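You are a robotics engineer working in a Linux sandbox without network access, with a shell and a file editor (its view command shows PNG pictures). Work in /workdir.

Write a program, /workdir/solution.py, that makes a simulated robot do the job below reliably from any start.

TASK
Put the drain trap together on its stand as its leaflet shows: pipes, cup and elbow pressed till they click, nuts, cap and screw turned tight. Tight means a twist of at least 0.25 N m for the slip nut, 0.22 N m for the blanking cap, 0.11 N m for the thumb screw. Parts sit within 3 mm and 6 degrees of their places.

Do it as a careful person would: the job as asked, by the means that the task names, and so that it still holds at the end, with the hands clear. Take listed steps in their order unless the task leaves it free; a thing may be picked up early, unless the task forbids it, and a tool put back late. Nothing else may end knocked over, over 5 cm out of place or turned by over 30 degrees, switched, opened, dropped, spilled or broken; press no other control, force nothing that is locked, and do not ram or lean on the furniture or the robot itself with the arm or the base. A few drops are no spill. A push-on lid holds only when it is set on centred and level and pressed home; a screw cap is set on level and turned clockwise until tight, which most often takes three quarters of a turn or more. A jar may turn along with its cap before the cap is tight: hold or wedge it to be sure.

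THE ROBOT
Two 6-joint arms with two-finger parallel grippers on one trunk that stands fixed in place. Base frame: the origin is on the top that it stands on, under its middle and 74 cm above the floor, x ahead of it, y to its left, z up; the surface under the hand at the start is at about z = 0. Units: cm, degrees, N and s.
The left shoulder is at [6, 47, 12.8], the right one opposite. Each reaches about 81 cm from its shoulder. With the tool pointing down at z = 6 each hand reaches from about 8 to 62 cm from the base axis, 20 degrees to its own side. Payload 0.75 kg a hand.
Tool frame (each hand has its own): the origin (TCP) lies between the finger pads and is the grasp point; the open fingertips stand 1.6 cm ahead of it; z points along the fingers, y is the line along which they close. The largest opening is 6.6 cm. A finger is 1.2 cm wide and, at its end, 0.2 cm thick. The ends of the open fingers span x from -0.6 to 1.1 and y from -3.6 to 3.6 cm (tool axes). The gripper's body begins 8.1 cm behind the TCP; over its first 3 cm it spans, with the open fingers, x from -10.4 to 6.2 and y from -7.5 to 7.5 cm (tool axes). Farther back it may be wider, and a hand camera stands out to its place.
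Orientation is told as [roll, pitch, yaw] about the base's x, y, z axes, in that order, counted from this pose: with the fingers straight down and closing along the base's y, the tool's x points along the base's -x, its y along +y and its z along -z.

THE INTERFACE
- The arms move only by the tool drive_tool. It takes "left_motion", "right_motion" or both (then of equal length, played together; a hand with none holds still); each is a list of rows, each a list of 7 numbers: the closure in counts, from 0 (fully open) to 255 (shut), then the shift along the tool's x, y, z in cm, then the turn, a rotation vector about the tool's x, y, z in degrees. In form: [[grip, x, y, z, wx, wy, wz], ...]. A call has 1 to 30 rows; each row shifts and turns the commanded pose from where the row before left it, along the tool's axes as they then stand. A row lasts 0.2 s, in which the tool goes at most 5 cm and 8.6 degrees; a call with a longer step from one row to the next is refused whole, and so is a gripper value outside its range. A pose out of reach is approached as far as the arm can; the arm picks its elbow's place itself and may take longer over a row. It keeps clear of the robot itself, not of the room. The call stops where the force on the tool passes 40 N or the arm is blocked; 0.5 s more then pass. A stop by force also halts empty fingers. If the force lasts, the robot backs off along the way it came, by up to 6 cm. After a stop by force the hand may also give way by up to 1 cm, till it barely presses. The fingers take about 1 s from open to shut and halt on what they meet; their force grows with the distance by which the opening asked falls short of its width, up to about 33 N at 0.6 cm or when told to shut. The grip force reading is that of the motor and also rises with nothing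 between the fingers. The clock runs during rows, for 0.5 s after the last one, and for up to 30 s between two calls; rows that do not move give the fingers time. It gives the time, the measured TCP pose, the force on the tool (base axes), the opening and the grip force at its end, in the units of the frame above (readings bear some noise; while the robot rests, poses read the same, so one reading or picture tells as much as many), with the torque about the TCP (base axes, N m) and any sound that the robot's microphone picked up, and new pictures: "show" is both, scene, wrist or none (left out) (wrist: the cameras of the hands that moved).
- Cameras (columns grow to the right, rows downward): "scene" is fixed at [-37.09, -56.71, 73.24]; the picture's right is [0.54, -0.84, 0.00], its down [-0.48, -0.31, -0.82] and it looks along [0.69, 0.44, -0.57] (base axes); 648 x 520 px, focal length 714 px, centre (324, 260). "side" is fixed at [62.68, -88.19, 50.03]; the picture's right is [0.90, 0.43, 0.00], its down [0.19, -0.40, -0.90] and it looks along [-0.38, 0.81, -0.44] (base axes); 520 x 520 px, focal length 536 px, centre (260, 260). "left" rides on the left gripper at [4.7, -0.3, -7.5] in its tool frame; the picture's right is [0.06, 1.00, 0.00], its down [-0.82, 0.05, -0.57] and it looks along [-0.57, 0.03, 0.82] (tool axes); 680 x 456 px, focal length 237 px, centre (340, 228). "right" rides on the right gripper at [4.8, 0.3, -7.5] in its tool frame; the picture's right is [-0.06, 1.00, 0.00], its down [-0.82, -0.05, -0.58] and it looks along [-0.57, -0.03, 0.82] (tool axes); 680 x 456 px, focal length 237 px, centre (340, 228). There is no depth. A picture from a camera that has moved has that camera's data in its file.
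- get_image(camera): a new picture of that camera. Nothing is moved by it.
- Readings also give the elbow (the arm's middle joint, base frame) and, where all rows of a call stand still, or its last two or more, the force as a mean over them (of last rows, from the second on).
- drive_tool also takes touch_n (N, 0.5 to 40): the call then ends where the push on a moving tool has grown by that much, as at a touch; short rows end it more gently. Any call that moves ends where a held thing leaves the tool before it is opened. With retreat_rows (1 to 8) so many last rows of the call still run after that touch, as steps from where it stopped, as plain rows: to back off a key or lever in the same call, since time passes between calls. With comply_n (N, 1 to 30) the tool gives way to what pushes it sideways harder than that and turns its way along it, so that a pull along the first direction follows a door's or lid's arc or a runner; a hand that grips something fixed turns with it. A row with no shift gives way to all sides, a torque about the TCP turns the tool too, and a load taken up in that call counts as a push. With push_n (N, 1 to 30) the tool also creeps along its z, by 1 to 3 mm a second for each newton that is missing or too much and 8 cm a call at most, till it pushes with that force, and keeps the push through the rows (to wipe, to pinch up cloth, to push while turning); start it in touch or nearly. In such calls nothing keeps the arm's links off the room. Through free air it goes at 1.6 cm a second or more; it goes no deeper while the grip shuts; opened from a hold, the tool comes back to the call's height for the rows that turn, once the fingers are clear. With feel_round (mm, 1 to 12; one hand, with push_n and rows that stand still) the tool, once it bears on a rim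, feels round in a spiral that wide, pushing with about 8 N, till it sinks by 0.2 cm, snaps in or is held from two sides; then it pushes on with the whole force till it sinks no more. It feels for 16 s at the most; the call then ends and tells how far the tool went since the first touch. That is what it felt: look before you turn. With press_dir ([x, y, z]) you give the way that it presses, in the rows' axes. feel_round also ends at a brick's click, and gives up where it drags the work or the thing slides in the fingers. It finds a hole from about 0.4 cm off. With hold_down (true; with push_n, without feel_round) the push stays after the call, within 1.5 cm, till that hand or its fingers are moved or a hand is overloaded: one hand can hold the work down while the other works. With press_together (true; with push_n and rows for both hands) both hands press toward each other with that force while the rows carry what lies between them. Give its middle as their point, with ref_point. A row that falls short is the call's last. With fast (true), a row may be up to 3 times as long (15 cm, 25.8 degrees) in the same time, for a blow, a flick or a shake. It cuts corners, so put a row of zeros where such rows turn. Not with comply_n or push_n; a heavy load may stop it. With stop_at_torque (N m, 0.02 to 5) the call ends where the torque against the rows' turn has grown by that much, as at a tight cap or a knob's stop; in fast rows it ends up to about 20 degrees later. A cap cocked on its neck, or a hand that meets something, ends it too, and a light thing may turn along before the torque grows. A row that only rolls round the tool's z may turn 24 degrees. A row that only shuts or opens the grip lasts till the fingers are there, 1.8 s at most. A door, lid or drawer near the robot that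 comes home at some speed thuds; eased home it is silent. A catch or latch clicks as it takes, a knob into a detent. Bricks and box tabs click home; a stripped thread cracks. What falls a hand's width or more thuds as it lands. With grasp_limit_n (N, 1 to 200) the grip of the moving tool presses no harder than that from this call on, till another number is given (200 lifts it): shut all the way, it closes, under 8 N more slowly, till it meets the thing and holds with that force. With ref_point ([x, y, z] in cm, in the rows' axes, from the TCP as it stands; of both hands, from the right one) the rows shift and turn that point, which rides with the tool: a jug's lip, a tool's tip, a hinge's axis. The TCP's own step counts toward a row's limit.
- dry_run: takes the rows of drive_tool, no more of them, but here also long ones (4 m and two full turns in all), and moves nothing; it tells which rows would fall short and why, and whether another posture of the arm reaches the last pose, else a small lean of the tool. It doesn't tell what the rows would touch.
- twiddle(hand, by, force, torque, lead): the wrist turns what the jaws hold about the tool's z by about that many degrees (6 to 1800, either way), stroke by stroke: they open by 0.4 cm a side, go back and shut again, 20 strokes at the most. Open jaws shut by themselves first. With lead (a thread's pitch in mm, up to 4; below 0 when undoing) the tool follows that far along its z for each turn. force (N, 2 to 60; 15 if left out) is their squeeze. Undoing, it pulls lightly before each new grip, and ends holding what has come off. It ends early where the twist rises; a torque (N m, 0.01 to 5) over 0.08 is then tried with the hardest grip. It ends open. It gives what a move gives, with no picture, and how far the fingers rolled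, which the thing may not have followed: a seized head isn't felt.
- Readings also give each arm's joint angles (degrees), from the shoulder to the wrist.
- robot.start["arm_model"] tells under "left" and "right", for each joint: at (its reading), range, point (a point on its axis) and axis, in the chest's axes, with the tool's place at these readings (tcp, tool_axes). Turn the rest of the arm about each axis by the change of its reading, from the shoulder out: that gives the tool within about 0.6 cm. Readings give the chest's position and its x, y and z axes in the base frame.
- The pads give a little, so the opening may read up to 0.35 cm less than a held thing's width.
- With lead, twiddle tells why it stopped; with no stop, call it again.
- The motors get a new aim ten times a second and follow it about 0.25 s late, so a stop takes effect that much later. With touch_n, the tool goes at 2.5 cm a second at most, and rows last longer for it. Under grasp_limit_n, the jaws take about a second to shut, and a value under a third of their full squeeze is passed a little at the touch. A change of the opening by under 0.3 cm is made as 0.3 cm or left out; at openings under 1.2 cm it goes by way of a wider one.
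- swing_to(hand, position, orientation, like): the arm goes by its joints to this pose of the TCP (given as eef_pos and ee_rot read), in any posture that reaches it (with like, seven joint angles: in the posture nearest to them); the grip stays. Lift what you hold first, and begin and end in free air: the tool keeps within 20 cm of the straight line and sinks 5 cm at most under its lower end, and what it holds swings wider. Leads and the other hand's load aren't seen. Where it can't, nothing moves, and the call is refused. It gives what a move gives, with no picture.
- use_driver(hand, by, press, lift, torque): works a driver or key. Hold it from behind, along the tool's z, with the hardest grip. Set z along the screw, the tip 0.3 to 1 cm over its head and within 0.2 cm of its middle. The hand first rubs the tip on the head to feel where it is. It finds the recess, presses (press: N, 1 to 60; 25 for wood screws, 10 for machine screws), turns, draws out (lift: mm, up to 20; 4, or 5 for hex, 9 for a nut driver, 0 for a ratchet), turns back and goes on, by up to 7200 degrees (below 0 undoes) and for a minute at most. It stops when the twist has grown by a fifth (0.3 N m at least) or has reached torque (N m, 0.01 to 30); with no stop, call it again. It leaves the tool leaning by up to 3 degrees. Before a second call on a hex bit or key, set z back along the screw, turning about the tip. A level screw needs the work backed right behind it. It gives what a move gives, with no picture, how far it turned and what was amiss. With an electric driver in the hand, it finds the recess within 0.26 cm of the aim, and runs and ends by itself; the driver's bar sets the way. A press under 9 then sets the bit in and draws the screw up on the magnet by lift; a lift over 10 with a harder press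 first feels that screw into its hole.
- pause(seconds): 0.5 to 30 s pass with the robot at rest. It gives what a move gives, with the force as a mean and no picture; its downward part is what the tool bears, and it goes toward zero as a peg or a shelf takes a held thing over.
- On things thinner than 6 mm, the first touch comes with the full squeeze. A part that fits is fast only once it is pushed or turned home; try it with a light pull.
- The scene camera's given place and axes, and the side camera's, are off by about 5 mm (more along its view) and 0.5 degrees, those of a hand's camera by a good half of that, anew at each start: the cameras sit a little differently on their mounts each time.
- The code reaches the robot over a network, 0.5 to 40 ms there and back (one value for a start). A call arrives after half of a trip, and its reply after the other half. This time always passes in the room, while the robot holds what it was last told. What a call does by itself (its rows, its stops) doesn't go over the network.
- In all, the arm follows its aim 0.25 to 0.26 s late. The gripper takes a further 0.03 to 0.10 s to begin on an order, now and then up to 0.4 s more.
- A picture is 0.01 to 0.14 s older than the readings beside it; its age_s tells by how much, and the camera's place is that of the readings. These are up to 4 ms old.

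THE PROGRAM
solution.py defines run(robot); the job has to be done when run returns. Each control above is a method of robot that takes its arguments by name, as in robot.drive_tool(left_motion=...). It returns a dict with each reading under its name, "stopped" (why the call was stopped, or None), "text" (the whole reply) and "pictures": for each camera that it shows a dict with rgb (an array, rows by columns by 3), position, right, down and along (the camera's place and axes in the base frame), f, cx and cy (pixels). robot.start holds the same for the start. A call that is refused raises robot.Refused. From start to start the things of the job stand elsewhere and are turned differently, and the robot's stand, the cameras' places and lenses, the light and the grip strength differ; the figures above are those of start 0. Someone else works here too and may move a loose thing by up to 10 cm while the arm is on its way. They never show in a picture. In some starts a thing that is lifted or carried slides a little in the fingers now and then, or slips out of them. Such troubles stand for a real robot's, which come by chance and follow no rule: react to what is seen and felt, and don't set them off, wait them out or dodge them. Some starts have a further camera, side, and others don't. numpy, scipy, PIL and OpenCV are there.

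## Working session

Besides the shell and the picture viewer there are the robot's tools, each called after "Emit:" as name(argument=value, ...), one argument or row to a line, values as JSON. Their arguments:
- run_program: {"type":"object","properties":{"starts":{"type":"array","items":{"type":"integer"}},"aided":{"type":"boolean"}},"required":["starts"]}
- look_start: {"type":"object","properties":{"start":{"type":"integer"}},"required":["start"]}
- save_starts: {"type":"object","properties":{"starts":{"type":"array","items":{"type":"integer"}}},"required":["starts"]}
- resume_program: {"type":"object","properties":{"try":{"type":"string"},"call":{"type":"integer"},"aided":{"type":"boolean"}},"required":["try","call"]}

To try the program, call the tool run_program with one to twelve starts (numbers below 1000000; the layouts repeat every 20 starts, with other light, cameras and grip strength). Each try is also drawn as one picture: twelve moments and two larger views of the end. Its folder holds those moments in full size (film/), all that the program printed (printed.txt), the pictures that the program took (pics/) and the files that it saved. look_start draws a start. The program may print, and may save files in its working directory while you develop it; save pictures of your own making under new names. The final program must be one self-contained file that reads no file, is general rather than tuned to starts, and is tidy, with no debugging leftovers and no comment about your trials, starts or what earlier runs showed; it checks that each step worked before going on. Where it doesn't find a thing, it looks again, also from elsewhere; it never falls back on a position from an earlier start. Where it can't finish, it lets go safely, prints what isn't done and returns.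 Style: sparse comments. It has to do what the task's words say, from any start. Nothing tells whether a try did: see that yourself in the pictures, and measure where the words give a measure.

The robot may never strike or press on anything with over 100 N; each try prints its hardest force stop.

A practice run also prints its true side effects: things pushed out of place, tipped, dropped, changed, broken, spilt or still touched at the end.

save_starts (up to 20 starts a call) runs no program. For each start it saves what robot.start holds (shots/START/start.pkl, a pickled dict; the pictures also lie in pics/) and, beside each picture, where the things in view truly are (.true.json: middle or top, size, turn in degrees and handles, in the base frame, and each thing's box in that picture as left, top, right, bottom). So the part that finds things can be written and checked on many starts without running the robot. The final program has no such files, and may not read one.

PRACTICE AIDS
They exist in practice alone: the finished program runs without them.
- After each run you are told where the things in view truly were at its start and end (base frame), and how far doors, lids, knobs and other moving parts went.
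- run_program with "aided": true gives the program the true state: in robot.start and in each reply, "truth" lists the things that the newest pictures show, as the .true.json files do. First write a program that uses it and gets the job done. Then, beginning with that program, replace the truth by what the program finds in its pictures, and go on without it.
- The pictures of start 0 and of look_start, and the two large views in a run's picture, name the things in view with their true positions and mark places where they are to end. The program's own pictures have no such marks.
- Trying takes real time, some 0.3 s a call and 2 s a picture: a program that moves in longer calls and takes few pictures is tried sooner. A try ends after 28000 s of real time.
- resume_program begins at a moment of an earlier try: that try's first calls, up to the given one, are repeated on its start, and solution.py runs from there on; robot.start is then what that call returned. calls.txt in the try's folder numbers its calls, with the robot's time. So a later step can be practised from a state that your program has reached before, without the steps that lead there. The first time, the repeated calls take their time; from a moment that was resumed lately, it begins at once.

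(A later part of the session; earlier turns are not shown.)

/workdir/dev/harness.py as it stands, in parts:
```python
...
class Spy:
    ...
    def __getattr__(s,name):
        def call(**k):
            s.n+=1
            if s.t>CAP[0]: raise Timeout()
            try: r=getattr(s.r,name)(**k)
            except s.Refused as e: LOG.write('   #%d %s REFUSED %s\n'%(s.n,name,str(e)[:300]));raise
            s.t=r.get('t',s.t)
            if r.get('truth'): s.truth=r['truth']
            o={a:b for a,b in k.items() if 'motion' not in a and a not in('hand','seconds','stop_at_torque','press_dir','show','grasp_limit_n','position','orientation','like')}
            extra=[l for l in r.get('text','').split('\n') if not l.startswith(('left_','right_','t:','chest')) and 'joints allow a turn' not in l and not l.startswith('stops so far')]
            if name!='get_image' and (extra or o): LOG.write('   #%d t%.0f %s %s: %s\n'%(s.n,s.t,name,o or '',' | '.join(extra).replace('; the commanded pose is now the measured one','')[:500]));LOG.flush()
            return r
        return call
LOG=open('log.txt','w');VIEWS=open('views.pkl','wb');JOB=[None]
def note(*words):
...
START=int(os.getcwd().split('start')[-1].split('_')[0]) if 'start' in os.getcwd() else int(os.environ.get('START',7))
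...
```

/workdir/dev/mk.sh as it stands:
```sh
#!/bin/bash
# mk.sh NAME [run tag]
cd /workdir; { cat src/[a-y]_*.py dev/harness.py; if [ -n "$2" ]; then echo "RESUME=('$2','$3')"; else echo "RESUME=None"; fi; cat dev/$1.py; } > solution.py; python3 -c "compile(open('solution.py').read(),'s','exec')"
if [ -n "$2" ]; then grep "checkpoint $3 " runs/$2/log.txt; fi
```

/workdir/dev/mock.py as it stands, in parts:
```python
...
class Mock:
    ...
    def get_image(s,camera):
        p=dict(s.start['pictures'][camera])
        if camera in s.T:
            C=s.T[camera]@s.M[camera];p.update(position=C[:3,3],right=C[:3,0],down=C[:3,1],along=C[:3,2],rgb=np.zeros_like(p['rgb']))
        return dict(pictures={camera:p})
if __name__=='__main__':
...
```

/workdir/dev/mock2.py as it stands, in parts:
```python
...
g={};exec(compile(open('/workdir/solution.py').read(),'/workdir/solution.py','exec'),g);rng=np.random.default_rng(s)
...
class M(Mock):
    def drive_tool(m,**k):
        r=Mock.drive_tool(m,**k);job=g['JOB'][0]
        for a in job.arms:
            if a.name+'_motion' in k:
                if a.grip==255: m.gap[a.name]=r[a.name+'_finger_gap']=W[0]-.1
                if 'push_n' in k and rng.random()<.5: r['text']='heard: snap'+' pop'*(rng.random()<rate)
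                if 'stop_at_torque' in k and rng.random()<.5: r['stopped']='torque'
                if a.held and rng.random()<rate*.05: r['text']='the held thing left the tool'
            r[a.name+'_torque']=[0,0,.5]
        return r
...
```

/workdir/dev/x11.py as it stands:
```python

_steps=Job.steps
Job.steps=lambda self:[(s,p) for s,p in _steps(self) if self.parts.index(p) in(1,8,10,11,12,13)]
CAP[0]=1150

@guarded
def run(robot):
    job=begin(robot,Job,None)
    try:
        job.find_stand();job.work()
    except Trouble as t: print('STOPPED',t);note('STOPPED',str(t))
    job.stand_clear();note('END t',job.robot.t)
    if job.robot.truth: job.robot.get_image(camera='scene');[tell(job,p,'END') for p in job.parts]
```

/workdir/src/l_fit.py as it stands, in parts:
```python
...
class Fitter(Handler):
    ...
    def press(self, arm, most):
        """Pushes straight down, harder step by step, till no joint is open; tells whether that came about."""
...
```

```bash
cd /workdir; python3 - <<'E'
import re
p='dev/mock2.py';s=open(p).read()
s=s.replace("if 'push_n' in k and rng.random()<.5: r['text']='heard: snap'+' pop'*(rng.random()<rate)","if PRESS[0] and rng.random()<.4: r['text']='heard: snap'+' pop'*(rng.random()<rate)\n                elif rng.random()<rate*.02: r['text']='heard: '+['pop','thud'][rng.random()<.3]")
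s=s.replace("W=[0];","PRESS=[0];pr=g['Fitter'].press\ndef press(self,*a):\n    PRESS[0]=1\n    try: return pr(self,*a)\n    finally: PRESS[0]=0\ng['Fitter'].press=press;g['STIFFNESS']=g['STIFFNESS']*1e3\nW=[0];")
open(p,'w').write(s)
p='dev/harness.py';s=open(p).read()
s=s.replace("            if r.get('truth'): s.truth=r['truth']\n","""            if r.get('truth'):
                s.truth=r['truth']
                if name=='get_image': pickle.dump((s.n,s.t,[(t['name'],t['centre'],t.get('yaw'),t.get('tilt')) for t in s.truth]),TRUTH);TRUTH.flush()
            if name in('drive_tool','swing_to'):
                h='left' if 'left_motion' in k or k.get('hand')=='left' else 'right'
                pickle.dump(dict(n=s.n,t=s.t,h=h,name=name,rows=len(k.get(h+'_motion',[])),text=r['text'] if 'heard' in r['text'] or r['stopped'] else '',**{a:r.get(h+'_'+a) for a in('eef_pos','ee_rot','wrist_force','mean force','torque','finger_gap','finger_force')}),CALLS);CALLS.flush()
""")
s=s.replace("LOG=open('log.txt','w');","LOG=open('log.txt','w');TRUTH=open('truth.pkl','wb');CALLS=open('calls.pkl','wb');")
open(p,'w').write(s)
s=open('dev/x11.py').read()
open('dev/x12.py','w').write(s.replace("CAP[0]=1150","CAP[0]=1100\nGENTLE,PUSH=((12,9),(12,16),(200,12))[START%3]"))
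E
dev/mk.sh x10; cd dev; (time python3 mock2.py 7) 2>&1 | tail -8; tail -3 /tmp/mock7/log.txt; ls /tmp/poses*
```

```text
KeyError: 'text'
calls 4

real	0m2.709s
user	0m4.176s
sys	0m0.178s
    for sound in re.findall(r"snap|pop|thud|crack", " ".join(re.findall(r"heard: (.*)", reply["text"]))):
                                                                                        ~~~~~^^^^^^^^
KeyError: 'text'
/tmp/poses1.pkl
/tmp/poses2.pkl
/tmp/poses4.pkl
/tmp/poses7.pkl
```

```bash
cd /workdir; sed -i "s/return dict(pictures={camera:p})/return dict(pictures={camera:p},text='')/" dev/mock.py; cd dev; (time python3 mock2.py 7) 2>&1 | tail -8 & (time python3 mock2.py 2 0.5) 2>&1 | tail -30; wait; grep -c . /tmp/mock7/log.txt; grep "step done" /tmp/mock7/log.txt | tail -3
```

```text
calls 444

real	1m2.019s
user	1m0.103s
sys	0m0.673s
Trouble: the blanking cap has slipped out of the fingers.
Trouble: the blanking cap has slipped out of the fingers.
Trouble: the blanking cap does not lie as it did.
Trouble: the waste cup does not lie as it did.
Trouble: the waste cup does not lie as it did.
Trouble: the outlet elbow has slipped out of the fingers.
Trouble: the waste flange has slipped out of the fingers.
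Trouble: the waste flange has slipped out of the fingers.
Trouble: the waste flange does not lie as it did.
Trouble: the waste flange has slipped out of the fingers.
Trouble: the strainer dome has slipped out of the fingers.
Trouble: the strainer dome has slipped out of the fingers.
calls 818

real	1m23.081s
user	1m33.162s
sys	0m0.602s
882
== step done waste flange at t 0 cpu 48
== step done thumb screw at t 0 cpu 54
== step done strainer dome at t 0 cpu 61
```

```bash
cd /workdir; dev/mk.sh x12
```

```text
(no output)
```

Emit:
run_program(
  starts=[1,2,3,4,5,6,7,8,9,10,11,12],
  aided=true,
)

```text
start 1: the program ran to its end; ended at 1100 s after 754 calls; force stops 2, the hardest at 40 N; side effects: none; picture: runs/035_start1/film.png
truly, at the start (base frame, cm): pipe seal middle [28.8, 22.5, 2.1], turned -90.0 degrees; pipe seal middle [28.8, -33.5, 2.1], turned -90.0 degrees; branch washer middle [28.8, -25.5, 2.0], turned -90.0 degrees; waste gasket middle [28.8, 14.5, 2.0], turned -90.0 degrees; waste flange middle [44.6, 0.2, 1.7], turned -168.0 degrees; strainer dome middle [37.2, -20.4, 2.8], turned 83.0 degrees; long pipe middle [53.8, 8.9, 1.5], turned -93.0 degrees; short pipe middle [52.5, -15.2, 1.9], turned 0.0 degrees; slip nut middle [39.5, 26.4, 1.9], turned 143.0 degrees; slip nut middle [49.0, -31.9, 1.9], turned 40.0 degrees; outlet elbow middle [44.7, -41.1, 2.1], turned -172.0 degrees; blanking cap middle [49.6, -21.6, 1.9], turned 12.0 degrees; waste cup middle [53.4, 26.9, 2.4], turned -110.0 degrees; thumb screw middle [36.2, 9.3, 1.8], turned 138.0 degrees; trap stand middle [32.3, -5.5, 5.9], turned -90.0 degrees; trap parts board middle [37.3, -5.5, 1.1], turned -90.0 degrees
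truly, at the end (base frame, cm): pipe seal middle [28.8, 22.5, 2.1], turned -90.0 degrees; pipe seal middle [28.8, -33.5, 2.1], turned -90.0 degrees; branch washer middle [28.8, -25.5, 2.0], turned -90.0 degrees; waste gasket middle [12.8, -12.8, 2.0], turned -133.0 degrees; waste flange middle [12.7, -12.9, 2.4], turned -25.0 degrees; strainer dome middle [37.2, -20.4, 2.8], turned 83.0 degrees; long pipe middle [32.1, -4.8, 13.0], turned 102.0 degrees; short pipe middle [52.5, -15.2, 1.9], turned 0.0 degrees; slip nut middle [39.5, 26.4, 1.9], turned 143.0 degrees; slip nut middle [49.0, -31.9, 1.9], turned 40.0 degrees; outlet elbow middle [44.7, -41.1, 2.1], turned -171.0 degrees; blanking cap middle [49.6, -21.6, 1.9], turned 12.0 degrees; waste cup middle [11.6, -13.8, 3.7], turned 24.0 degrees; thumb screw middle [13.0, -12.7, 2.0], turned -117.0 degrees; filter leaflet middle [66.7, -7.0, 13.3], turned -90.0 degrees; trap parts board middle [37.3, -5.6, 1.1], turned -90.0 degrees
Trouble: no free way for the right arm.
Trouble: the thumb screw does not find its way in.
Trouble: the fingers missed the thumb screw.
TIMEOUT; open: ['branch washer', 'short pipe', 'blanking cap', 'pipe seal', 'pipe seal', 'slip nut', 'slip nut', 'waste cup', 'outlet elbow', 'waste gasket', 'waste flange', 'thumb screw', 'strainer dome']

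start 2: the program ran to its end; ended at 1100 s after 708 calls; force stops 1, the hardest at 40 N; side effects: tp flange is still touched; tp screw is still touched; picture: runs/035_start2/film.png
truly, at the start (base frame, cm): pipe seal middle [28.8, 22.5, 2.1], turned -90.0 degrees; pipe seal middle [28.8, -33.5, 2.1], turned -90.0 degrees; branch washer middle [28.8, -25.5, 2.0], turned -90.0 degrees; waste gasket middle [28.8, 14.5, 2.0], turned -90.0 degrees; waste flange middle [44.7, 7.5, 1.7], turned 83.0 degrees; strainer dome middle [47.5, -19.9, 2.8], turned 32.0 degrees; long pipe middle [51.9, 9.9, 2.1], turned 0.0 degrees; short pipe middle [49.0, -27.2, 2.4], turned -11.0 degrees; slip nut middle [42.4, 29.6, 1.6], turned -178.0 degrees; slip nut middle [35.9, -44.5, 1.0], turned 10.0 degrees; outlet elbow middle [44.4, -34.1, 2.6], turned 21.0 degrees; blanking cap middle [52.0, -3.3, 1.4], turned -158.0 degrees; waste cup middle [37.7, 16.0, 3.0], turned 167.0 degrees; thumb screw middle [40.2, -4.2, 1.8], turned -163.0 degrees; trap stand middle [32.3, -5.5, 5.9], turned -90.0 degrees; trap parts board middle [37.3, -5.5, 1.1], turned -90.0 degrees
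truly, at the end (base frame, cm): pipe seal middle [28.8, 22.5, 2.1], turned -90.0 degrees; pipe seal middle [28.8, -33.5, 2.1], turned -90.0 degrees; branch washer middle [28.8, -25.5, 2.0], turned -90.0 degrees; waste gasket middle [29.7, -6.6, 22.1], turned 71.0 degrees; waste flange middle [29.8, -6.6, 21.8], turned 66.0 degrees; strainer dome middle [47.5, -19.9, 2.8], turned 32.0 degrees; long pipe middle [29.9, -6.4, 15.0], turned -129.0 degrees; short pipe middle [49.0, -27.2, 2.4], turned -12.0 degrees; slip nut middle [42.4, 29.6, 1.6], turned -179.0 degrees; slip nut middle [35.9, -44.5, 1.0], turned 10.0 degrees; outlet elbow middle [44.4, -34.1, 2.6], turned 21.0 degrees; blanking cap middle [52.0, -3.3, 1.4], turned -158.0 degrees; waste cup middle [29.8, -6.5, 20.0], turned 88.0 degrees; thumb screw middle [29.8, -6.6, 22.5], turned -131.0 degrees; trap stand middle [31.9, -5.6, 5.9], turned -90.0 degrees; trap parts board middle [37.2, -5.5, 1.1], turned -90.0 degrees
TIMEOUT; open: ['branch washer', 'short pipe', 'blanking cap', 'pipe seal', 'pipe seal', 'slip nut', 'slip nut', 'outlet elbow', 'thumb screw', 'strainer dome']

start 3: the program ran to its end; ended at 1102 s after 687 calls; force stops 0; side effects: none; picture: runs/035_start3/film.png
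truly, at the start (base frame, cm): pipe seal middle [28.8, 22.5, 2.1], turned -90.0 degrees; pipe seal middle [28.8, -33.5, 2.1], turned -90.0 degrees; branch washer middle [28.8, -25.5, 2.0], turned -90.0 degrees; waste gasket middle [28.8, 14.5, 2.0], turned -90.0 degrees; waste flange middle [52.2, -1.9, 1.2], turned 18.0 degrees; strainer dome middle [49.1, 5.2, 2.8], turned -95.0 degrees; long pipe middle [53.4, 11.2, 1.6], turned 16.0 degrees; short pipe middle [43.6, -9.3, 2.4], turned 176.0 degrees; slip nut middle [51.1, 23.1, 1.7], turned 142.0 degrees; slip nut middle [35.7, -35.3, 1.9], turned -51.0 degrees; outlet elbow middle [46.3, -37.4, 2.6], turned 86.0 degrees; blanking cap middle [34.7, -26.2, 1.9], turned 29.0 degrees; waste cup middle [35.1, 34.8, 2.1], turned 153.0 degrees; thumb screw middle [54.0, -13.0, 0.9], turned 103.0 degrees; trap stand middle [32.3, -5.5, 5.9], turned -90.0 degrees; trap parts board middle [37.3, -5.5, 1.1], turned -90.0 degrees
truly, at the end (base frame, cm): pipe seal middle [28.8, 22.5, 2.1], turned -90.0 degrees; pipe seal middle [28.8, -33.5, 2.1], turned -90.0 degrees; branch washer middle [28.8, -25.5, 2.0], turned -90.0 degrees; waste gasket middle [13.3, 11.9, 2.9], turned -137.0 degrees; waste flange middle [13.0, 12.0, 2.7], turned 37.0 degrees; strainer dome middle [49.1, 5.2, 2.8], turned -95.0 degrees; long pipe middle [32.1, -4.5, 13.1], turned 125.0 degrees; short pipe middle [43.5, -9.3, 2.4], turned 176.0 degrees; slip nut middle [51.1, 23.1, 1.7], turned 143.0 degrees; slip nut middle [35.7, -35.3, 1.9], turned -51.0 degrees; outlet elbow middle [46.3, -37.4, 2.6], turned 86.0 degrees; blanking cap middle [34.7, -26.2, 1.9], turned 29.0 degrees; waste cup middle [11.8, 13.5, 2.6], turned 127.0 degrees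; thumb screw middle [13.3, 11.6, 2.8], turned 169.0 degrees; tap leaflet middle [66.7, -50.2, 13.3], turned -90.0 degrees; yellow t-shirt middle [36.9, -60.7, 3.7], its own corners (two of the hem, then the upper outer ends) [[37.3, -68.6, 0.6], [36.5, -61.4, 0.6], [46.7, -55.8, 0.6], [29.2, -66.2, 0.6]], the middle of its top edge [39.2, -52.3, 1.0], 21% lying open
Trouble: the fingers missed the thumb screw.
Trouble: the waste cup does not lie as it did.
TIMEOUT; open: ['branch washer', 'short pipe', 'blanking cap', 'pipe seal', 'pipe seal', 'slip nut', 'slip nut', 'waste cup', 'outlet elbow', 'waste gasket', 'waste flange', 'thumb screw', 'strainer dome']

start 4: the program ran to its end; ended at 1101 s after 746 calls; force stops 3, the hardest at 40 N; side effects: none; picture: runs/035_start4/film.png
truly, at the start (base frame, cm): pipe seal middle [28.8, 22.5, 2.1], turned -90.0 degrees; pipe seal middle [28.8, -33.5, 2.1], turned -90.0 degrees; branch washer middle [28.8, -25.5, 2.0], turned -90.0 degrees; waste gasket middle [28.8, 14.5, 2.0], turned -90.0 degrees; waste flange middle [37.3, 12.1, 1.7], turned 139.0 degrees; strainer dome middle [53.4, -8.7, 1.4], turned -98.0 degrees; long pipe middle [55.8, 7.8, 1.5], turned 14.0 degrees; short pipe middle [52.2, -26.9, 2.1], turned 0.0 degrees; slip nut middle [26.7, 29.0, 1.8], turned -179.0 degrees; slip nut middle [38.0, -40.8, 1.6], turned 95.0 degrees; outlet elbow middle [47.0, -37.3, 2.6], turned 46.0 degrees; blanking cap middle [46.6, -18.7, 1.9], turned -159.0 degrees; waste cup middle [36.0, 21.2, 3.0], turned 10.0 degrees; thumb screw middle [47.5, 1.3, 1.8], turned 153.0 degrees; trap stand middle [32.3, -5.5, 5.9], turned -90.0 degrees; trap parts board middle [37.3, -5.5, 1.1],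 turned -90.0 degrees
truly, at the end (base frame, cm): pipe seal middle [28.7, 22.4, 2.1], turned -90.0 degrees; pipe seal middle [28.7, -33.6, 2.1], turned -90.0 degrees; branch washer middle [28.7, -25.6, 2.0], turned -90.0 degrees; waste gasket middle [14.6, -4.2, 2.1], turned -83.0 degrees; waste flange middle [14.4, -4.2, 2.4], turned 106.0 degrees; strainer dome middle [53.4, -8.7, 1.4], turned -98.0 degrees; long pipe middle [31.9, -5.0, 13.1], turned 97.0 degrees; short pipe middle [52.2, -26.9, 2.1], turned 0.0 degrees; slip nut middle [26.6, 29.0, 1.7], turned -180.0 degrees; slip nut middle [38.0, -40.9, 1.6], turned 96.0 degrees; outlet elbow middle [46.9, -37.4, 2.6], turned 46.0 degrees; blanking cap middle [46.5, -18.8, 1.9], turned -159.0 degrees; waste cup middle [13.1, -4.6, 3.7], turned -39.0 degrees; thumb screw middle [14.8, -4.1, 2.0], turned 143.0 degrees; trap stand middle [31.9, -6.0, 5.9], turned -90.0 degrees; trap parts board middle [37.2, -5.7, 1.1], turned -90.0 degrees
TIMEOUT; open: ['branch washer', 'short pipe', 'blanking cap', 'pipe seal', 'pipe seal', 'slip nut', 'slip nut', 'outlet elbow', 'thumb screw', 'strainer dome']

start 5: the program ran to its end; ended at 1101 s after 685 calls; force stops 0; side effects: tp screw is still touched; tp flange is still touched; picture: runs/035_start5/film.png
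truly, at the start (base frame, cm): pipe seal middle [28.8, 27.5, 2.1], turned -90.0 degrees; pipe seal middle [28.8, -28.5, 2.1], turned -90.0 degrees; branch washer middle [28.8, -20.5, 2.0], turned -90.0 degrees; waste gasket middle [28.8, 19.5, 2.0], turned -90.0 degrees; waste flange middle [51.1, -4.9, 1.4], turned 178.0 degrees; strainer dome middle [53.8, -17.0, 1.9], turned 14.0 degrees; long pipe middle [35.4, 18.8, 2.4], turned 165.0 degrees; short pipe middle [44.6, -14.3, 2.4], turned -101.0 degrees; slip nut middle [42.7, 29.9, 1.9], turned 100.0 degrees; slip nut middle [37.3, -28.5, 1.9], turned -90.0 degrees; outlet elbow middle [49.0, -34.4, 2.5], turned -114.0 degrees; blanking cap middle [47.8, -20.7, 1.9], turned 140.0 degrees; waste cup middle [53.5, 31.8, 2.3], turned -179.0 degrees; thumb screw middle [53.9, 3.4, 0.9], turned 166.0 degrees; trap stand middle [32.3, -0.5, 5.9], turned -90.0 degrees; trap parts board middle [37.3, -0.5, 1.1], turned -90.0 degrees
truly, at the end (base frame, cm): pipe seal middle [28.8, 27.5, 2.1], turned -90.0 degrees; pipe seal middle [28.8, -28.5, 2.1], turned -90.0 degrees; branch washer middle [28.8, -20.5, 2.0], turned -90.0 degrees; waste gasket middle [32.6, -2.0, 21.5], turned -42.0 degrees; waste flange middle [32.6, -2.1, 21.2], turned -75.0 degrees; strainer dome middle [53.8, -17.0, 1.9], turned 14.0 degrees; long pipe middle [32.4, 0.2, 13.2], turned -45.0 degrees; short pipe middle [44.6, -14.3, 2.4], turned -104.0 degrees; slip nut middle [42.7, 29.9, 1.9], turned 100.0 degrees; slip nut middle [37.3, -28.5, 1.9], turned -90.0 degrees; outlet elbow middle [49.0, -34.4, 2.5], turned -114.0 degrees; blanking cap middle [47.8, -20.7, 1.9], turned 140.0 degrees; waste cup middle [32.6, -2.3, 19.5], turned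 106.0 degrees; thumb screw middle [32.6, -2.1, 22.0], turned -124.0 degrees; trap stand middle [32.3, -0.6, 5.9], turned -90.0 degrees; trap parts board middle [37.3, -0.5, 1.1], turned -90.0 degrees
Trouble: the waste gasket does not go in.
Trouble: the waste flange does not lie as it did.
TIMEOUT; open: ['branch washer', 'short pipe', 'blanking cap', 'pipe seal', 'pipe seal', 'slip nut', 'slip nut', 'outlet elbow', 'thumb screw', 'strainer dome']

start 6: the program ran to its end; ended at 1101 s after 743 calls; force stops 1, the hardest at 40 N; side effects: tp flange is still touched; tp screw is still touched; picture: runs/035_start6/film.png
truly, at the start (base frame, cm): pipe seal middle [28.8, 32.5, 2.1], turned -90.0 degrees; pipe seal middle [28.8, -23.5, 2.1], turned -90.0 degrees; branch washer middle [28.8, -15.5, 2.0], turned -90.0 degrees; waste gasket middle [28.8, 24.5, 2.0], turned -90.0 degrees; waste flange middle [36.4, 21.4, 1.7], turned -85.0 degrees; strainer dome middle [43.0, -11.1, 2.8], turned 32.0 degrees; long pipe middle [47.4, 11.8, 2.4], turned -177.0 degrees; short pipe middle [43.1, 2.3, 2.5], turned -146.0 degrees; slip nut middle [31.7, 45.5, 1.0], turned -87.0 degrees; slip nut middle [34.5, -33.6, 1.0], turned -167.0 degrees; outlet elbow middle [53.1, -22.8, 1.9], turned 59.0 degrees; blanking cap middle [51.3, -9.8, 1.5], turned -127.0 degrees; waste cup middle [44.0, 48.1, 2.1], turned -170.0 degrees; thumb screw middle [43.3, 18.8, 1.8], turned -139.0 degrees; yellow t-shirt middle [36.9, -50.7, 3.7], its own corners (two of the hem, then the upper outer ends) [[37.3, -58.6, 0.6], [36.5, -51.4, 0.6], [46.7, -45.8, 0.6], [29.2, -56.2, 0.6]], the middle of its top edge [39.2, -42.3, 1.0], 21% lying open; washing basket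 middle [37.8, -51.0, 4.0], turned 0.0 degrees
truly, at the end (base frame, cm): pipe seal middle [28.8, 32.5, 2.1], turned -90.0 degrees; pipe seal middle [28.8, -23.5, 2.1], turned -90.0 degrees; branch washer middle [28.8, -15.5, 2.0], turned -90.0 degrees; waste gasket middle [30.9, 6.1, 20.3], turned 165.0 degrees; waste flange middle [31.0, 6.1, 20.0], turned 91.0 degrees; strainer dome middle [43.0, -11.1, 2.8], turned 32.0 degrees; long pipe middle [31.6, 5.8, 13.2], turned 30.0 degrees; short pipe middle [43.1, 2.3, 2.5], turned -146.0 degrees; slip nut middle [31.7, 45.5, 1.0], turned -87.0 degrees; slip nut middle [34.5, -33.6, 1.0], turned -167.0 degrees; outlet elbow middle [53.1, -22.8, 1.9], turned 59.0 degrees; blanking cap middle [51.3, -9.8, 1.5], turned -127.0 degrees; waste cup middle [31.1, 6.0, 18.2], turned -34.0 degrees; thumb screw middle [30.9, 6.0, 20.5], turned 97.0 degrees; trap stand middle [31.9, 4.7, 5.9], turned -90.0 degrees; trap parts board middle [37.2, 4.6, 1.1], turned -90.0 degrees
TIMEOUT; open: ['branch washer', 'short pipe', 'blanking cap', 'pipe seal', 'pipe seal', 'slip nut', 'slip nut', 'outlet elbow', 'thumb screw', 'strainer dome']

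start 7: the program ran to its end; ended at 1100 s after 672 calls; force stops 1, the hardest at 40 N; side effects: none; picture: runs/035_start7/film.png
truly, at the start (base frame, cm): pipe seal middle [28.8, 22.5, 2.1], turned -90.0 degrees; pipe seal middle [28.8, -33.5, 2.1], turned -90.0 degrees; branch washer middle [28.8, -25.5, 2.0], turned -90.0 degrees; waste gasket middle [28.8, 14.5, 2.0], turned -90.0 degrees; waste flange middle [43.3, -4.4, 1.7], turned -171.0 degrees; strainer dome middle [44.8, -18.3, 2.8], turned 19.0 degrees; long pipe middle [53.3, 6.4, 2.4], turned -180.0 degrees; short pipe middle [43.8, 4.1, 2.4], turned 128.0 degrees; slip nut middle [33.2, 31.7, 1.0], turned -68.0 degrees; slip nut middle [42.3, -34.3, 1.9], turned 93.0 degrees; outlet elbow middle [53.8, -34.3, 1.7], turned -81.0 degrees; blanking cap middle [53.2, -25.6, 1.0], turned -178.0 degrees; waste cup middle [48.1, 19.3, 3.0], turned -54.0 degrees; thumb screw middle [53.0, -10.6, 0.9], turned 35.0 degrees; trap stand middle [32.3, -5.5, 5.9], turned -90.0 degrees; trap parts board middle [37.3, -5.5, 1.1], turned -90.0 degrees
truly, at the end (base frame, cm): pipe seal middle [28.8, 22.5, 2.1], turned -90.0 degrees; pipe seal middle [28.8, -33.5, 2.1], turned -90.0 degrees; branch washer middle [28.8, -25.5, 2.0], turned -90.0 degrees; waste gasket middle [16.5, 3.2, 2.8], turned -22.0 degrees; waste flange middle [16.7, 3.0, 2.8], turned -117.0 degrees; strainer dome middle [44.8, -18.3, 2.8], turned 20.0 degrees; long pipe middle [22.8, 0.0, 2.6], turned 63.0 degrees; short pipe middle [43.8, 4.1, 2.4], turned 132.0 degrees; slip nut middle [33.2, 31.7, 1.0], turned -68.0 degrees; slip nut middle [42.3, -34.3, 1.9], turned 93.0 degrees; outlet elbow middle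 [53.8, -34.3, 1.7], turned -81.0 degrees; blanking cap middle [53.2, -25.6, 1.0], turned -178.0 degrees; waste cup middle [18.3, 2.2, 2.7], turned 62.0 degrees; thumb screw middle [16.2, 3.4, 2.7], turned -116.0 degrees; trap parts board middle [37.2, -5.5, 1.1], turned -90.0 degrees; trap stand middle [32.1, -5.5, 5.9], turned -90.0 degrees
Trouble: the waste flange has slipped out of the fingers.
Trouble: the fingers missed the thumb screw.
TIMEOUT; open: ['branch washer', 'long pipe', 'short pipe', 'blanking cap', 'pipe seal', 'pipe seal', 'slip nut', 'slip nut', 'waste cup', 'outlet elbow', 'waste gasket', 'waste flange', 'thumb screw', 'strainer dome']

start 8: the program ran to its end; ended at 1100 s after 686 calls; force stops 0; side effects: tp flange is still touched; tp screw is still touched; picture: runs/035_start8/film.png
truly, at the start (base frame, cm): pipe seal middle [28.8, 22.5, 2.1], turned -90.0 degrees; pipe seal middle [28.8, -33.5, 2.1], turned -90.0 degrees; branch washer middle [28.8, -25.5, 2.0], turned -90.0 degrees; waste gasket middle [28.8, 14.5, 2.0], turned -90.0 degrees; waste flange middle [47.6, -13.3, 1.7], turned 148.0 degrees; strainer dome middle [41.9, 6.4, 2.8], turned 126.0 degrees; long pipe middle [43.7, -0.3, 2.4], turned -157.0 degrees; short pipe middle [54.0, -4.7, 1.6], turned -44.0 degrees; slip nut middle [36.1, 26.0, 1.9], turned -25.0 degrees; slip nut middle [39.8, -30.7, 1.9], turned -169.0 degrees; outlet elbow middle [35.7, -42.3, 1.7], turned -136.0 degrees; blanking cap middle [34.9, -21.8, 1.9], turned 40.0 degrees; waste cup middle [47.3, 35.7, 2.1], turned 145.0 degrees; thumb screw middle [55.8, -28.9, 0.9], turned 176.0 degrees; trap stand middle [32.3, -5.5, 5.9], turned -90.0 degrees; trap parts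 board middle [37.3, -5.5, 1.1], turned -90.0 degrees
truly, at the end (base frame, cm): pipe seal middle [28.8, 22.4, 2.1], turned -90.0 degrees; pipe seal middle [28.8, -33.6, 2.1], turned -90.0 degrees; branch washer middle [28.8, -25.6, 2.0], turned -90.0 degrees; waste gasket middle [31.8, -5.9, 20.2], turned -30.0 degrees; waste flange middle [31.9, -5.8, 19.9], turned -28.0 degrees; strainer dome middle [41.9, 6.3, 2.8], turned 126.0 degrees; long pipe middle [32.0, -5.2, 13.1], turned -90.0 degrees; short pipe middle [54.0, -4.7, 1.6], turned -44.0 degrees; slip nut middle [36.1, 25.9, 1.9], turned -25.0 degrees; slip nut middle [39.8, -30.8, 1.9], turned -169.0 degrees; outlet elbow middle [35.7, -42.3, 1.7], turned -136.0 degrees; blanking cap middle [34.9, -21.9, 1.9], turned 40.0 degrees; waste cup middle [31.9, -5.7, 18.1], turned -171.0 degrees; thumb screw middle [31.9, -5.9, 20.5], turned -98.0 degrees; trap stand middle [32.1, -5.9, 5.9], turned -90.0 degrees; trap parts board middle [37.3, -5.6, 1.1], turned -90.0 degrees
TIMEOUT; open: ['branch washer', 'short pipe', 'blanking cap', 'pipe seal', 'pipe seal', 'slip nut', 'slip nut', 'outlet elbow', 'thumb screw', 'strainer dome']

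start 9: the program ran to its end; ended at 1104 s after 653 calls; force stops 1, the hardest at 40 N; side effects: none; picture: runs/035_start9/film.png
truly, at the start (base frame, cm): pipe seal middle [28.8, 22.5, 2.1], turned -90.0 degrees; pipe seal middle [28.8, -33.5, 2.1], turned -90.0 degrees; branch washer middle [28.8, -25.5, 2.0], turned -90.0 degrees; waste gasket middle [28.8, 14.5, 2.0], turned -90.0 degrees; waste flange middle [45.5, 6.0, 1.7], turned 20.0 degrees; strainer dome middle [49.0, -16.5, 2.8], turned 101.0 degrees; long pipe middle [53.4, -7.2, 1.5], turned -70.0 degrees; short pipe middle [43.8, -28.6, 2.4], turned -176.0 degrees; slip nut middle [35.1, 28.2, 1.9], turned 103.0 degrees; slip nut middle [39.4, -38.3, 1.9], turned 154.0 degrees; outlet elbow middle [47.2, -36.9, 2.6], turned -147.0 degrees; blanking cap middle [51.9, -25.9, 1.4], turned -80.0 degrees; waste cup middle [48.9, 31.1, 2.3], turned -2.0 degrees; thumb screw middle [46.0, 12.2, 1.8], turned -139.0 degrees; trap stand middle [32.3, -5.5, 5.9], turned -90.0 degrees; trap parts board middle [37.3, -5.5, 1.1], turned -90.0 degrees
truly, at the end (base frame, cm): pipe seal middle [28.8, 22.5, 2.1], turned -90.0 degrees; pipe seal middle [28.8, -33.5, 2.1], turned -90.0 degrees; branch washer middle [28.8, -25.5, 2.0], turned -90.0 degrees; waste gasket middle [7.6, 9.5, 2.8], turned -124.0 degrees; waste flange middle [7.5, 9.8, 2.7], turned -44.0 degrees; strainer dome middle [49.0, -16.5, 2.8], turned 101.0 degrees; long pipe middle [32.3, -4.6, 13.0], turned 108.0 degrees; short pipe middle [43.8, -28.6, 2.4], turned -176.0 degrees; slip nut middle [35.1, 28.2, 1.9], turned 103.0 degrees; slip nut middle [39.4, -38.3, 1.9], turned 154.0 degrees; outlet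 elbow middle [47.2, -36.9, 2.6], turned -147.0 degrees; blanking cap middle [51.9, -25.9, 1.4], turned -80.0 degrees; waste cup middle [6.1, 11.2, 2.6], turned -135.0 degrees; thumb screw middle [7.9, 9.4, 2.6], turned 50.0 degrees; filter leaflet middle [66.7, -7.0, 13.3], turned -90.0 degrees; trap parts board middle [37.3, -5.5, 1.1], turned -90.0 degrees
Trouble: the fingers missed the thumb screw.
Trouble: the waste cup is not to be found.
TIMEOUT; open: ['branch washer', 'short pipe', 'blanking cap', 'pipe seal', 'pipe seal', 'slip nut', 'slip nut', 'waste cup', 'outlet elbow', 'waste gasket', 'waste flange', 'thumb screw', 'strainer dome']

start 10: the program ran to its end; ended at 1103 s after 740 calls; force stops 0; side effects: none; picture: runs/035_start10/film.png
truly, at the start (base frame, cm): pipe seal middle [28.8, 32.5, 2.1], turned -90.0 degrees; pipe seal middle [28.8, -23.5, 2.1], turned -90.0 degrees; branch washer middle [28.8, -15.5, 2.0], turned -90.0 degrees; waste gasket middle [28.8, 24.5, 2.0], turned -90.0 degrees; waste flange middle [37.3, 24.5, 1.7], turned -90.0 degrees; strainer dome middle [52.2, 9.2, 1.9], turned 101.0 degrees; long pipe middle [40.9, 8.8, 2.4], turned 153.0 degrees; short pipe middle [49.0, -9.5, 2.4], turned 56.0 degrees; slip nut middle [30.4, 45.3, 1.0], turned 117.0 degrees; slip nut middle [40.0, -33.6, 1.0], turned -137.0 degrees; outlet elbow middle [50.6, -32.3, 1.7], turned -46.0 degrees; blanking cap middle [51.0, -16.0, 1.6], turned -4.0 degrees; waste cup middle [45.7, 41.0, 2.3], turned -175.0 degrees; thumb screw middle [52.7, 24.7, 0.9], turned -109.0 degrees; yellow t-shirt middle [36.9, -50.7, 3.7], its own corners (two of the hem, then the upper outer ends) [[37.3, -58.6, 0.6], [36.5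, -51.4, 0.6], [46.7, -45.8, 0.6], [29.2, -56.2, 0.6]], the middle of its top edge [39.2, -42.3, 1.0], 21% lying open; washing basket middle [37.8, -51.0, 4.0], turned 0.0 degrees
truly, at the end (base frame, cm): pipe seal middle [28.8, 32.5, 2.1], turned -90.0 degrees; pipe seal middle [28.8, -23.5, 2.1], turned -90.0 degrees; branch washer middle [28.8, -15.5, 2.0], turned -90.0 degrees; waste gasket middle [47.1, 25.4, 3.0], turned 22.0 degrees; waste flange middle [47.0, 25.5, 3.3], turned 6.0 degrees; strainer dome middle [52.2, 9.2, 1.9], turned 101.0 degrees; long pipe middle [32.1, 5.7, 13.0], turned -150.0 degrees; short pipe middle [49.0, -9.5, 2.5], turned 7.0 degrees; slip nut middle [30.4, 45.3, 1.0], turned 117.0 degrees; slip nut middle [40.0, -33.6, 1.0], turned -137.0 degrees; outlet elbow middle [50.6, -32.3, 1.7], turned -46.0 degrees; blanking cap middle [51.0, -16.0, 1.6], turned -4.0 degrees; waste cup middle [46.9, 26.7, 4.6], turned -178.0 degrees; thumb screw middle [47.0, 25.2, 2.9], turned -12.0 degrees; yellow t-shirt middle [36.9, -50.7, 3.7], its own corners (two of the hem, then the upper outer ends) [[37.3, -58.6, 0.6], [36.5, -51.4, 0.6], [46.7, -45.8, 0.6], [29.2, -56.2, 0.6]], the middle of its top edge [39.2, -42.3, 1.0], 21% lying open; washing basket middle [37.8, -51.0, 4.0], turned 0.0 degrees
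Trouble: the waste flange does not find its way in.
Trouble: the fingers missed the thumb screw.
Trouble: the fingers missed the thumb screw.
TIMEOUT; open: ['branch washer', 'short pipe', 'blanking cap', 'pipe seal', 'pipe seal', 'slip nut', 'slip nut', 'waste cup', 'outlet elbow', 'waste flange', 'thumb screw', 'strainer dome']

start 11: the program ran to its end; ended at 1108 s after 557 calls; force stops 0; side effects: tp tail is still touched; picture: runs/035_start11/film.png
truly, at the start (base frame, cm): pipe seal middle [23.8, 22.5, 2.1], turned -90.0 degrees; pipe seal middle [23.8, -33.5, 2.1], turned -90.0 degrees; branch washer middle [23.8, -25.5, 2.0], turned -90.0 degrees; waste gasket middle [23.8, 14.5, 2.0], turned -90.0 degrees; waste flange middle [45.8, 8.6, 1.5], turned -3.0 degrees; strainer dome middle [48.3, -4.8, 1.9], turned 104.0 degrees; long pipe middle [48.0, 0.8, 1.6], turned -7.0 degrees; short pipe middle [33.6, -23.7, 2.4], turned 153.0 degrees; slip nut middle [32.5, 34.8, 1.0], turned 28.0 degrees; slip nut middle [31.1, -40.1, 1.8], turned 104.0 degrees; outlet elbow middle [38.4, -36.7, 2.6], turned 41.0 degrees; blanking cap middle [47.4, -19.3, 1.0], turned 46.0 degrees; waste cup middle [43.8, 17.4, 3.0], turned 95.0 degrees; thumb screw middle [49.0, -13.2, 0.9], turned -19.0 degrees; trap stand middle [27.3, -5.5, 5.9], turned -90.0 degrees; trap parts board middle [32.3, -5.5, 1.1], turned -90.0 degrees
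truly, at the end (base frame, cm): pipe seal middle [23.8, 22.5, 2.1], turned -90.0 degrees; pipe seal middle [23.8, -33.5, 2.1], turned -90.0 degrees; branch washer middle [23.8, -25.5, 2.0], turned -90.0 degrees; waste gasket middle [38.5, 19.5, 1.1], turned 103.0 degrees; waste flange middle [45.8, 8.6, 1.5], turned -3.0 degrees; strainer dome middle [48.2, -4.9, 1.9], turned 104.0 degrees; long pipe middle [31.3, 12.3, 15.5], turned 130.0 degrees; short pipe middle [33.6, -23.7, 2.4], turned 154.0 degrees; slip nut middle [32.5, 34.8, 1.0], turned 28.0 degrees; slip nut middle [31.1, -40.1, 1.8], turned 104.0 degrees; outlet elbow middle [38.4, -36.7, 2.6], turned 41.0 degrees; blanking cap middle [47.4, -19.3, 1.0], turned 46.0 degrees; waste cup middle [34.8, 10.2, 18.4], turned 146.0 degrees; thumb screw middle [49.0, -13.2, 0.9], turned -19.0 degrees; trap stand middle [27.3, -5.5, 5.9], turned -90.0 degrees; trap parts board middle [32.3, -5.5, 1.1], turned -90.0 degrees
Trouble: the waste gasket does not sit in its place.
Trouble: the long pipe does not lie as it did.
Trouble: the long pipe is not to be seen.
Trouble: no free way for the left arm.
Trouble: the long pipe is not to be seen.
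Trouble: no free way for the left arm.
Trouble: the hand is held off the long pipe.
TIMEOUT; open: ['branch washer', 'long pipe', 'short pipe', 'blanking cap', 'pipe seal', 'pipe seal', 'slip nut', 'slip nut', 'waste cup', 'outlet elbow', 'waste gasket', 'waste flange', 'thumb screw', 'strainer dome']

start 12: the program ran to its end; ended at 1100 s after 689 calls; force stops 2, the hardest at 40 N; side effects: tp screw is still touched; picture: runs/035_start12/film.png
truly, at the start (base frame, cm): pipe seal middle [28.8, 22.5, 2.1], turned -90.0 degrees; pipe seal middle [28.8, -33.5, 2.1], turned -90.0 degrees; branch washer middle [28.8, -25.5, 2.0], turned -90.0 degrees; waste gasket middle [28.8, 14.5, 2.0], turned -90.0 degrees; waste flange middle [36.0, 11.1, 1.7], turned 88.0 degrees; strainer dome middle [53.2, -11.9, 1.9], turned -11.0 degrees; long pipe middle [42.8, 11.0, 2.4], turned -168.0 degrees; short pipe middle [41.0, -6.1, 2.4], turned 155.0 degrees; slip nut middle [38.7, 25.5, 1.9], turned -73.0 degrees; slip nut middle [39.5, -37.3, 1.9], turned 93.0 degrees; outlet elbow middle [32.0, -42.9, 1.7], turned 160.0 degrees; blanking cap middle [41.4, 0.0, 1.9], turned -47.0 degrees; waste cup middle [48.0, 21.0, 3.0], turned -114.0 degrees; thumb screw middle [52.6, 8.8, 0.9], turned -24.0 degrees; trap stand middle [32.3, -5.5, 5.9], turned -90.0 degrees; trap parts board middle [37.3, -5.5, 1.1], turned -90.0 degrees
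truly, at the end (base frame, cm): pipe seal middle [28.8, 22.5, 2.1], turned -90.0 degrees; pipe seal middle [28.8, -33.5, 2.1], turned -90.0 degrees; branch washer middle [28.8, -25.5, 2.0], turned -90.0 degrees; waste gasket middle [31.3, -5.5, 20.6], turned 153.0 degrees; waste flange middle [31.3, -5.5, 20.3], turned 48.0 degrees; strainer dome middle [53.2, -11.9, 1.9], turned -11.0 degrees; long pipe middle [31.8, -5.0, 13.5], turned 162.0 degrees; short pipe middle [41.0, -6.2, 2.4], turned 166.0 degrees; slip nut middle [38.7, 25.5, 1.9], turned -73.0 degrees; slip nut middle [39.5, -37.3, 1.9], turned 94.0 degrees; outlet elbow middle [32.0, -42.9, 1.7], turned 160.0 degrees; blanking cap middle [41.4, 0.0, 1.9], turned -47.0 degrees; waste cup middle [31.4, -5.3, 18.5], turned -160.0 degrees; thumb screw middle [31.2, -5.5, 21.0], turned 52.0 degrees; trap stand middle [32.0, -5.8, 5.9], turned -90.0 degrees; trap parts board middle [37.2, -5.6, 1.1], turned -90.0 degrees
Trouble: no free way for the right arm.
Trouble: no free way for the left arm.
Trouble: no free way for the right arm.
TIMEOUT; open: ['branch washer', 'short pipe', 'blanking cap', 'pipe seal', 'pipe seal', 'slip nut', 'slip nut', 'outlet elbow', 'thumb screw', 'strainer dome']
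```

```bash
cd /workdir; for s in 1 2 3 4 5 6 7 8 9 10 11 12; do echo "--- $s: $(grep 'step done' runs/035_start$s/log.txt | awk '{printf "%s %s; ", $5, $(NF-2)}')"; grep -o "#[0-9]* t[0-9]* .*heard: [a-z, ]*" runs/035_start$s/log.txt | sed -E 's/ (drive_tool|swing_to).*heard://' | tr '\n' ';' | cut -c1-600; echo; done
```

```text
--- 1: pipe 222; cup 314; gasket 416; flange 461; 
#112 t216 snap;#163 t293 snap;#164 t294 pop;#181 t310 snap;#238 t398 pop;#239 t400 snap;#389 t609 pop;#413 t644 pop;#416 t649 snap ;#460 t701 pop;#469 t711 snap;#477 t720 pop;#503 t756 snap;#513 t766 pop ;#515 t768 snap ;#560 t824 pop ;#656 t939 thud;#695 t996 snap;

--- 2: pipe 266; cup 369; gasket 450; flange 533; 
#123 t261 snap;#172 t345 snap;#173 t347 pop;#192 t365 snap;#370 t652 pop;#371 t654 snap;#383 t672 pop;#456 t767 pop;#457 t768 snap;#458 t769 pop;#465 t780 snap;#466 t781 pop;#470 t789 snap;#472 t791 pop;#473 t792 snap;#474 t793 pop;#475 t794 snap;#476 t794 pop;#477 t796 snap;#508 t839 pop;#509 t840 snap;#510 t842 pop;#516 t851 snap;#525 t863 pop;#526 t864 snap;#527 t864 pop;#554 t902 snap;#705 t1097 pop;#707 t1099 snap;

--- 3: pipe 254; cup 353; gasket 423; flange 508; 
#121 t249 snap;#176 t329 snap;#177 t332 pop;#195 t348 snap;#374 t628 pop;#378 t630 snap;#391 t655 pop;#510 t792 pop;#554 t855 thud, thud;

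--- 4: pipe 297; cup 436; gasket 530; flange 596; 
#149 t292 snap;#221 t416 snap;#222 t418 pop;#225 t420 snap;#404 t687 pop;#425 t718 pop;#429 t723 snap;#430 t725 pop;#435 t730 snap ;#479 t784 pop;#527 t841 snap;#644 t982 pop;#741 t1092 thud;

--- 5: pipe 243; cup 358; gasket 442; flange 656; 
#115 t236 snap;#171 t320 pop;#173 t323 snap;#174 t323 snap;#175 t325 pop;#194 t354 snap;#425 t740 pop, pop;#444 t766 snap;#446 t767 pop, snap;#480 t812 pop;#502 t844 snap;#568 t936 pop;#570 t938 snap;#591 t968 pop;#592 t969 snap;#593 t971 pop;#656 t1064 snap;#657 t1066 pop;#664 t1074 snap;#665 t1076 pop;#682 t1097 snap;#685 t1101 pop;

--- 6: pipe 302; cup 420; gasket 498; flange 565; 
#137 t297 snap;#196 t399 snap;#197 t400 pop;#200 t402 snap;#270 t486 pop;#295 t514 snap;#323 t561 pop;#325 t562 snap;#384 t677 pop, pop;#402 t706 snap;#403 t706 snap, pop;

--- 7: pipe 205; cup 358; gasket 434; flange 670; 
#99 t199 snap;#180 t353 snap;#183 t355 pop;#184 t356 snap;#424 t773 pop;#626 t1011 thud;

--- 8: pipe 285; cup 365; gasket 449; flange 517; 
#125 t279 snap;#173 t360 snap;#333 t644 pop, pop;#353 t674 pop;#354 t675 snap;#355 t675 pop;#358 t679 snap;#360 t684 pop;#364 t687 snap;#371 t697 pop;#372 t698 snap;#375 t700 pop;#381 t708 snap;#383 t710 pop;#385 t713 snap;#389 t719 pop;#391 t721 snap;#392 t721 pop;#393 t722 snap, snap;#394 t724 pop;#396 t728 pop ;#431 t774 snap;

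--- 9: pipe 220; cup 314; gasket 388; flange 465; 
#113 t214 snap;#160 t292 snap;#161 t294 pop;#177 t309 snap;#343 t553 pop;#375 t596 pop;#382 t605 snap;#383 t606 pop;#433 t675 thud;#453 t699 snap;

--- 10: pipe 268; cup 329; gasket 374; flange 528; 
#129 t262 snap;#160 t307 snap;#161 t310 pop;#177 t324 snap;#246 t429 pop;#247 t431 snap;#309 t509 pop;#324 t526 snap;#381 t629 pop;#403 t656 snap;#404 t658 pop;#445 t710 pop;#446 t710 snap;#667 t992 pop;#694 t1032 thud;#710 t1054 snap;

--- 11: pipe 252; cup 292; 
#122 t246 snap;#155 t285 snap;#191 t332 pop;

--- 12: pipe 258; cup 422; gasket 524; flange 611; 
#122 t252 snap;#197 t398 snap;#198 t400 pop;#201 t402 snap;#449 t800 pop, pop ;#468 t828 snap;#471 t830 pop;#472 t832 snap;#474 t836 pop;#529 t903 snap;#530 t904 pop;#587 t976 snap;
```

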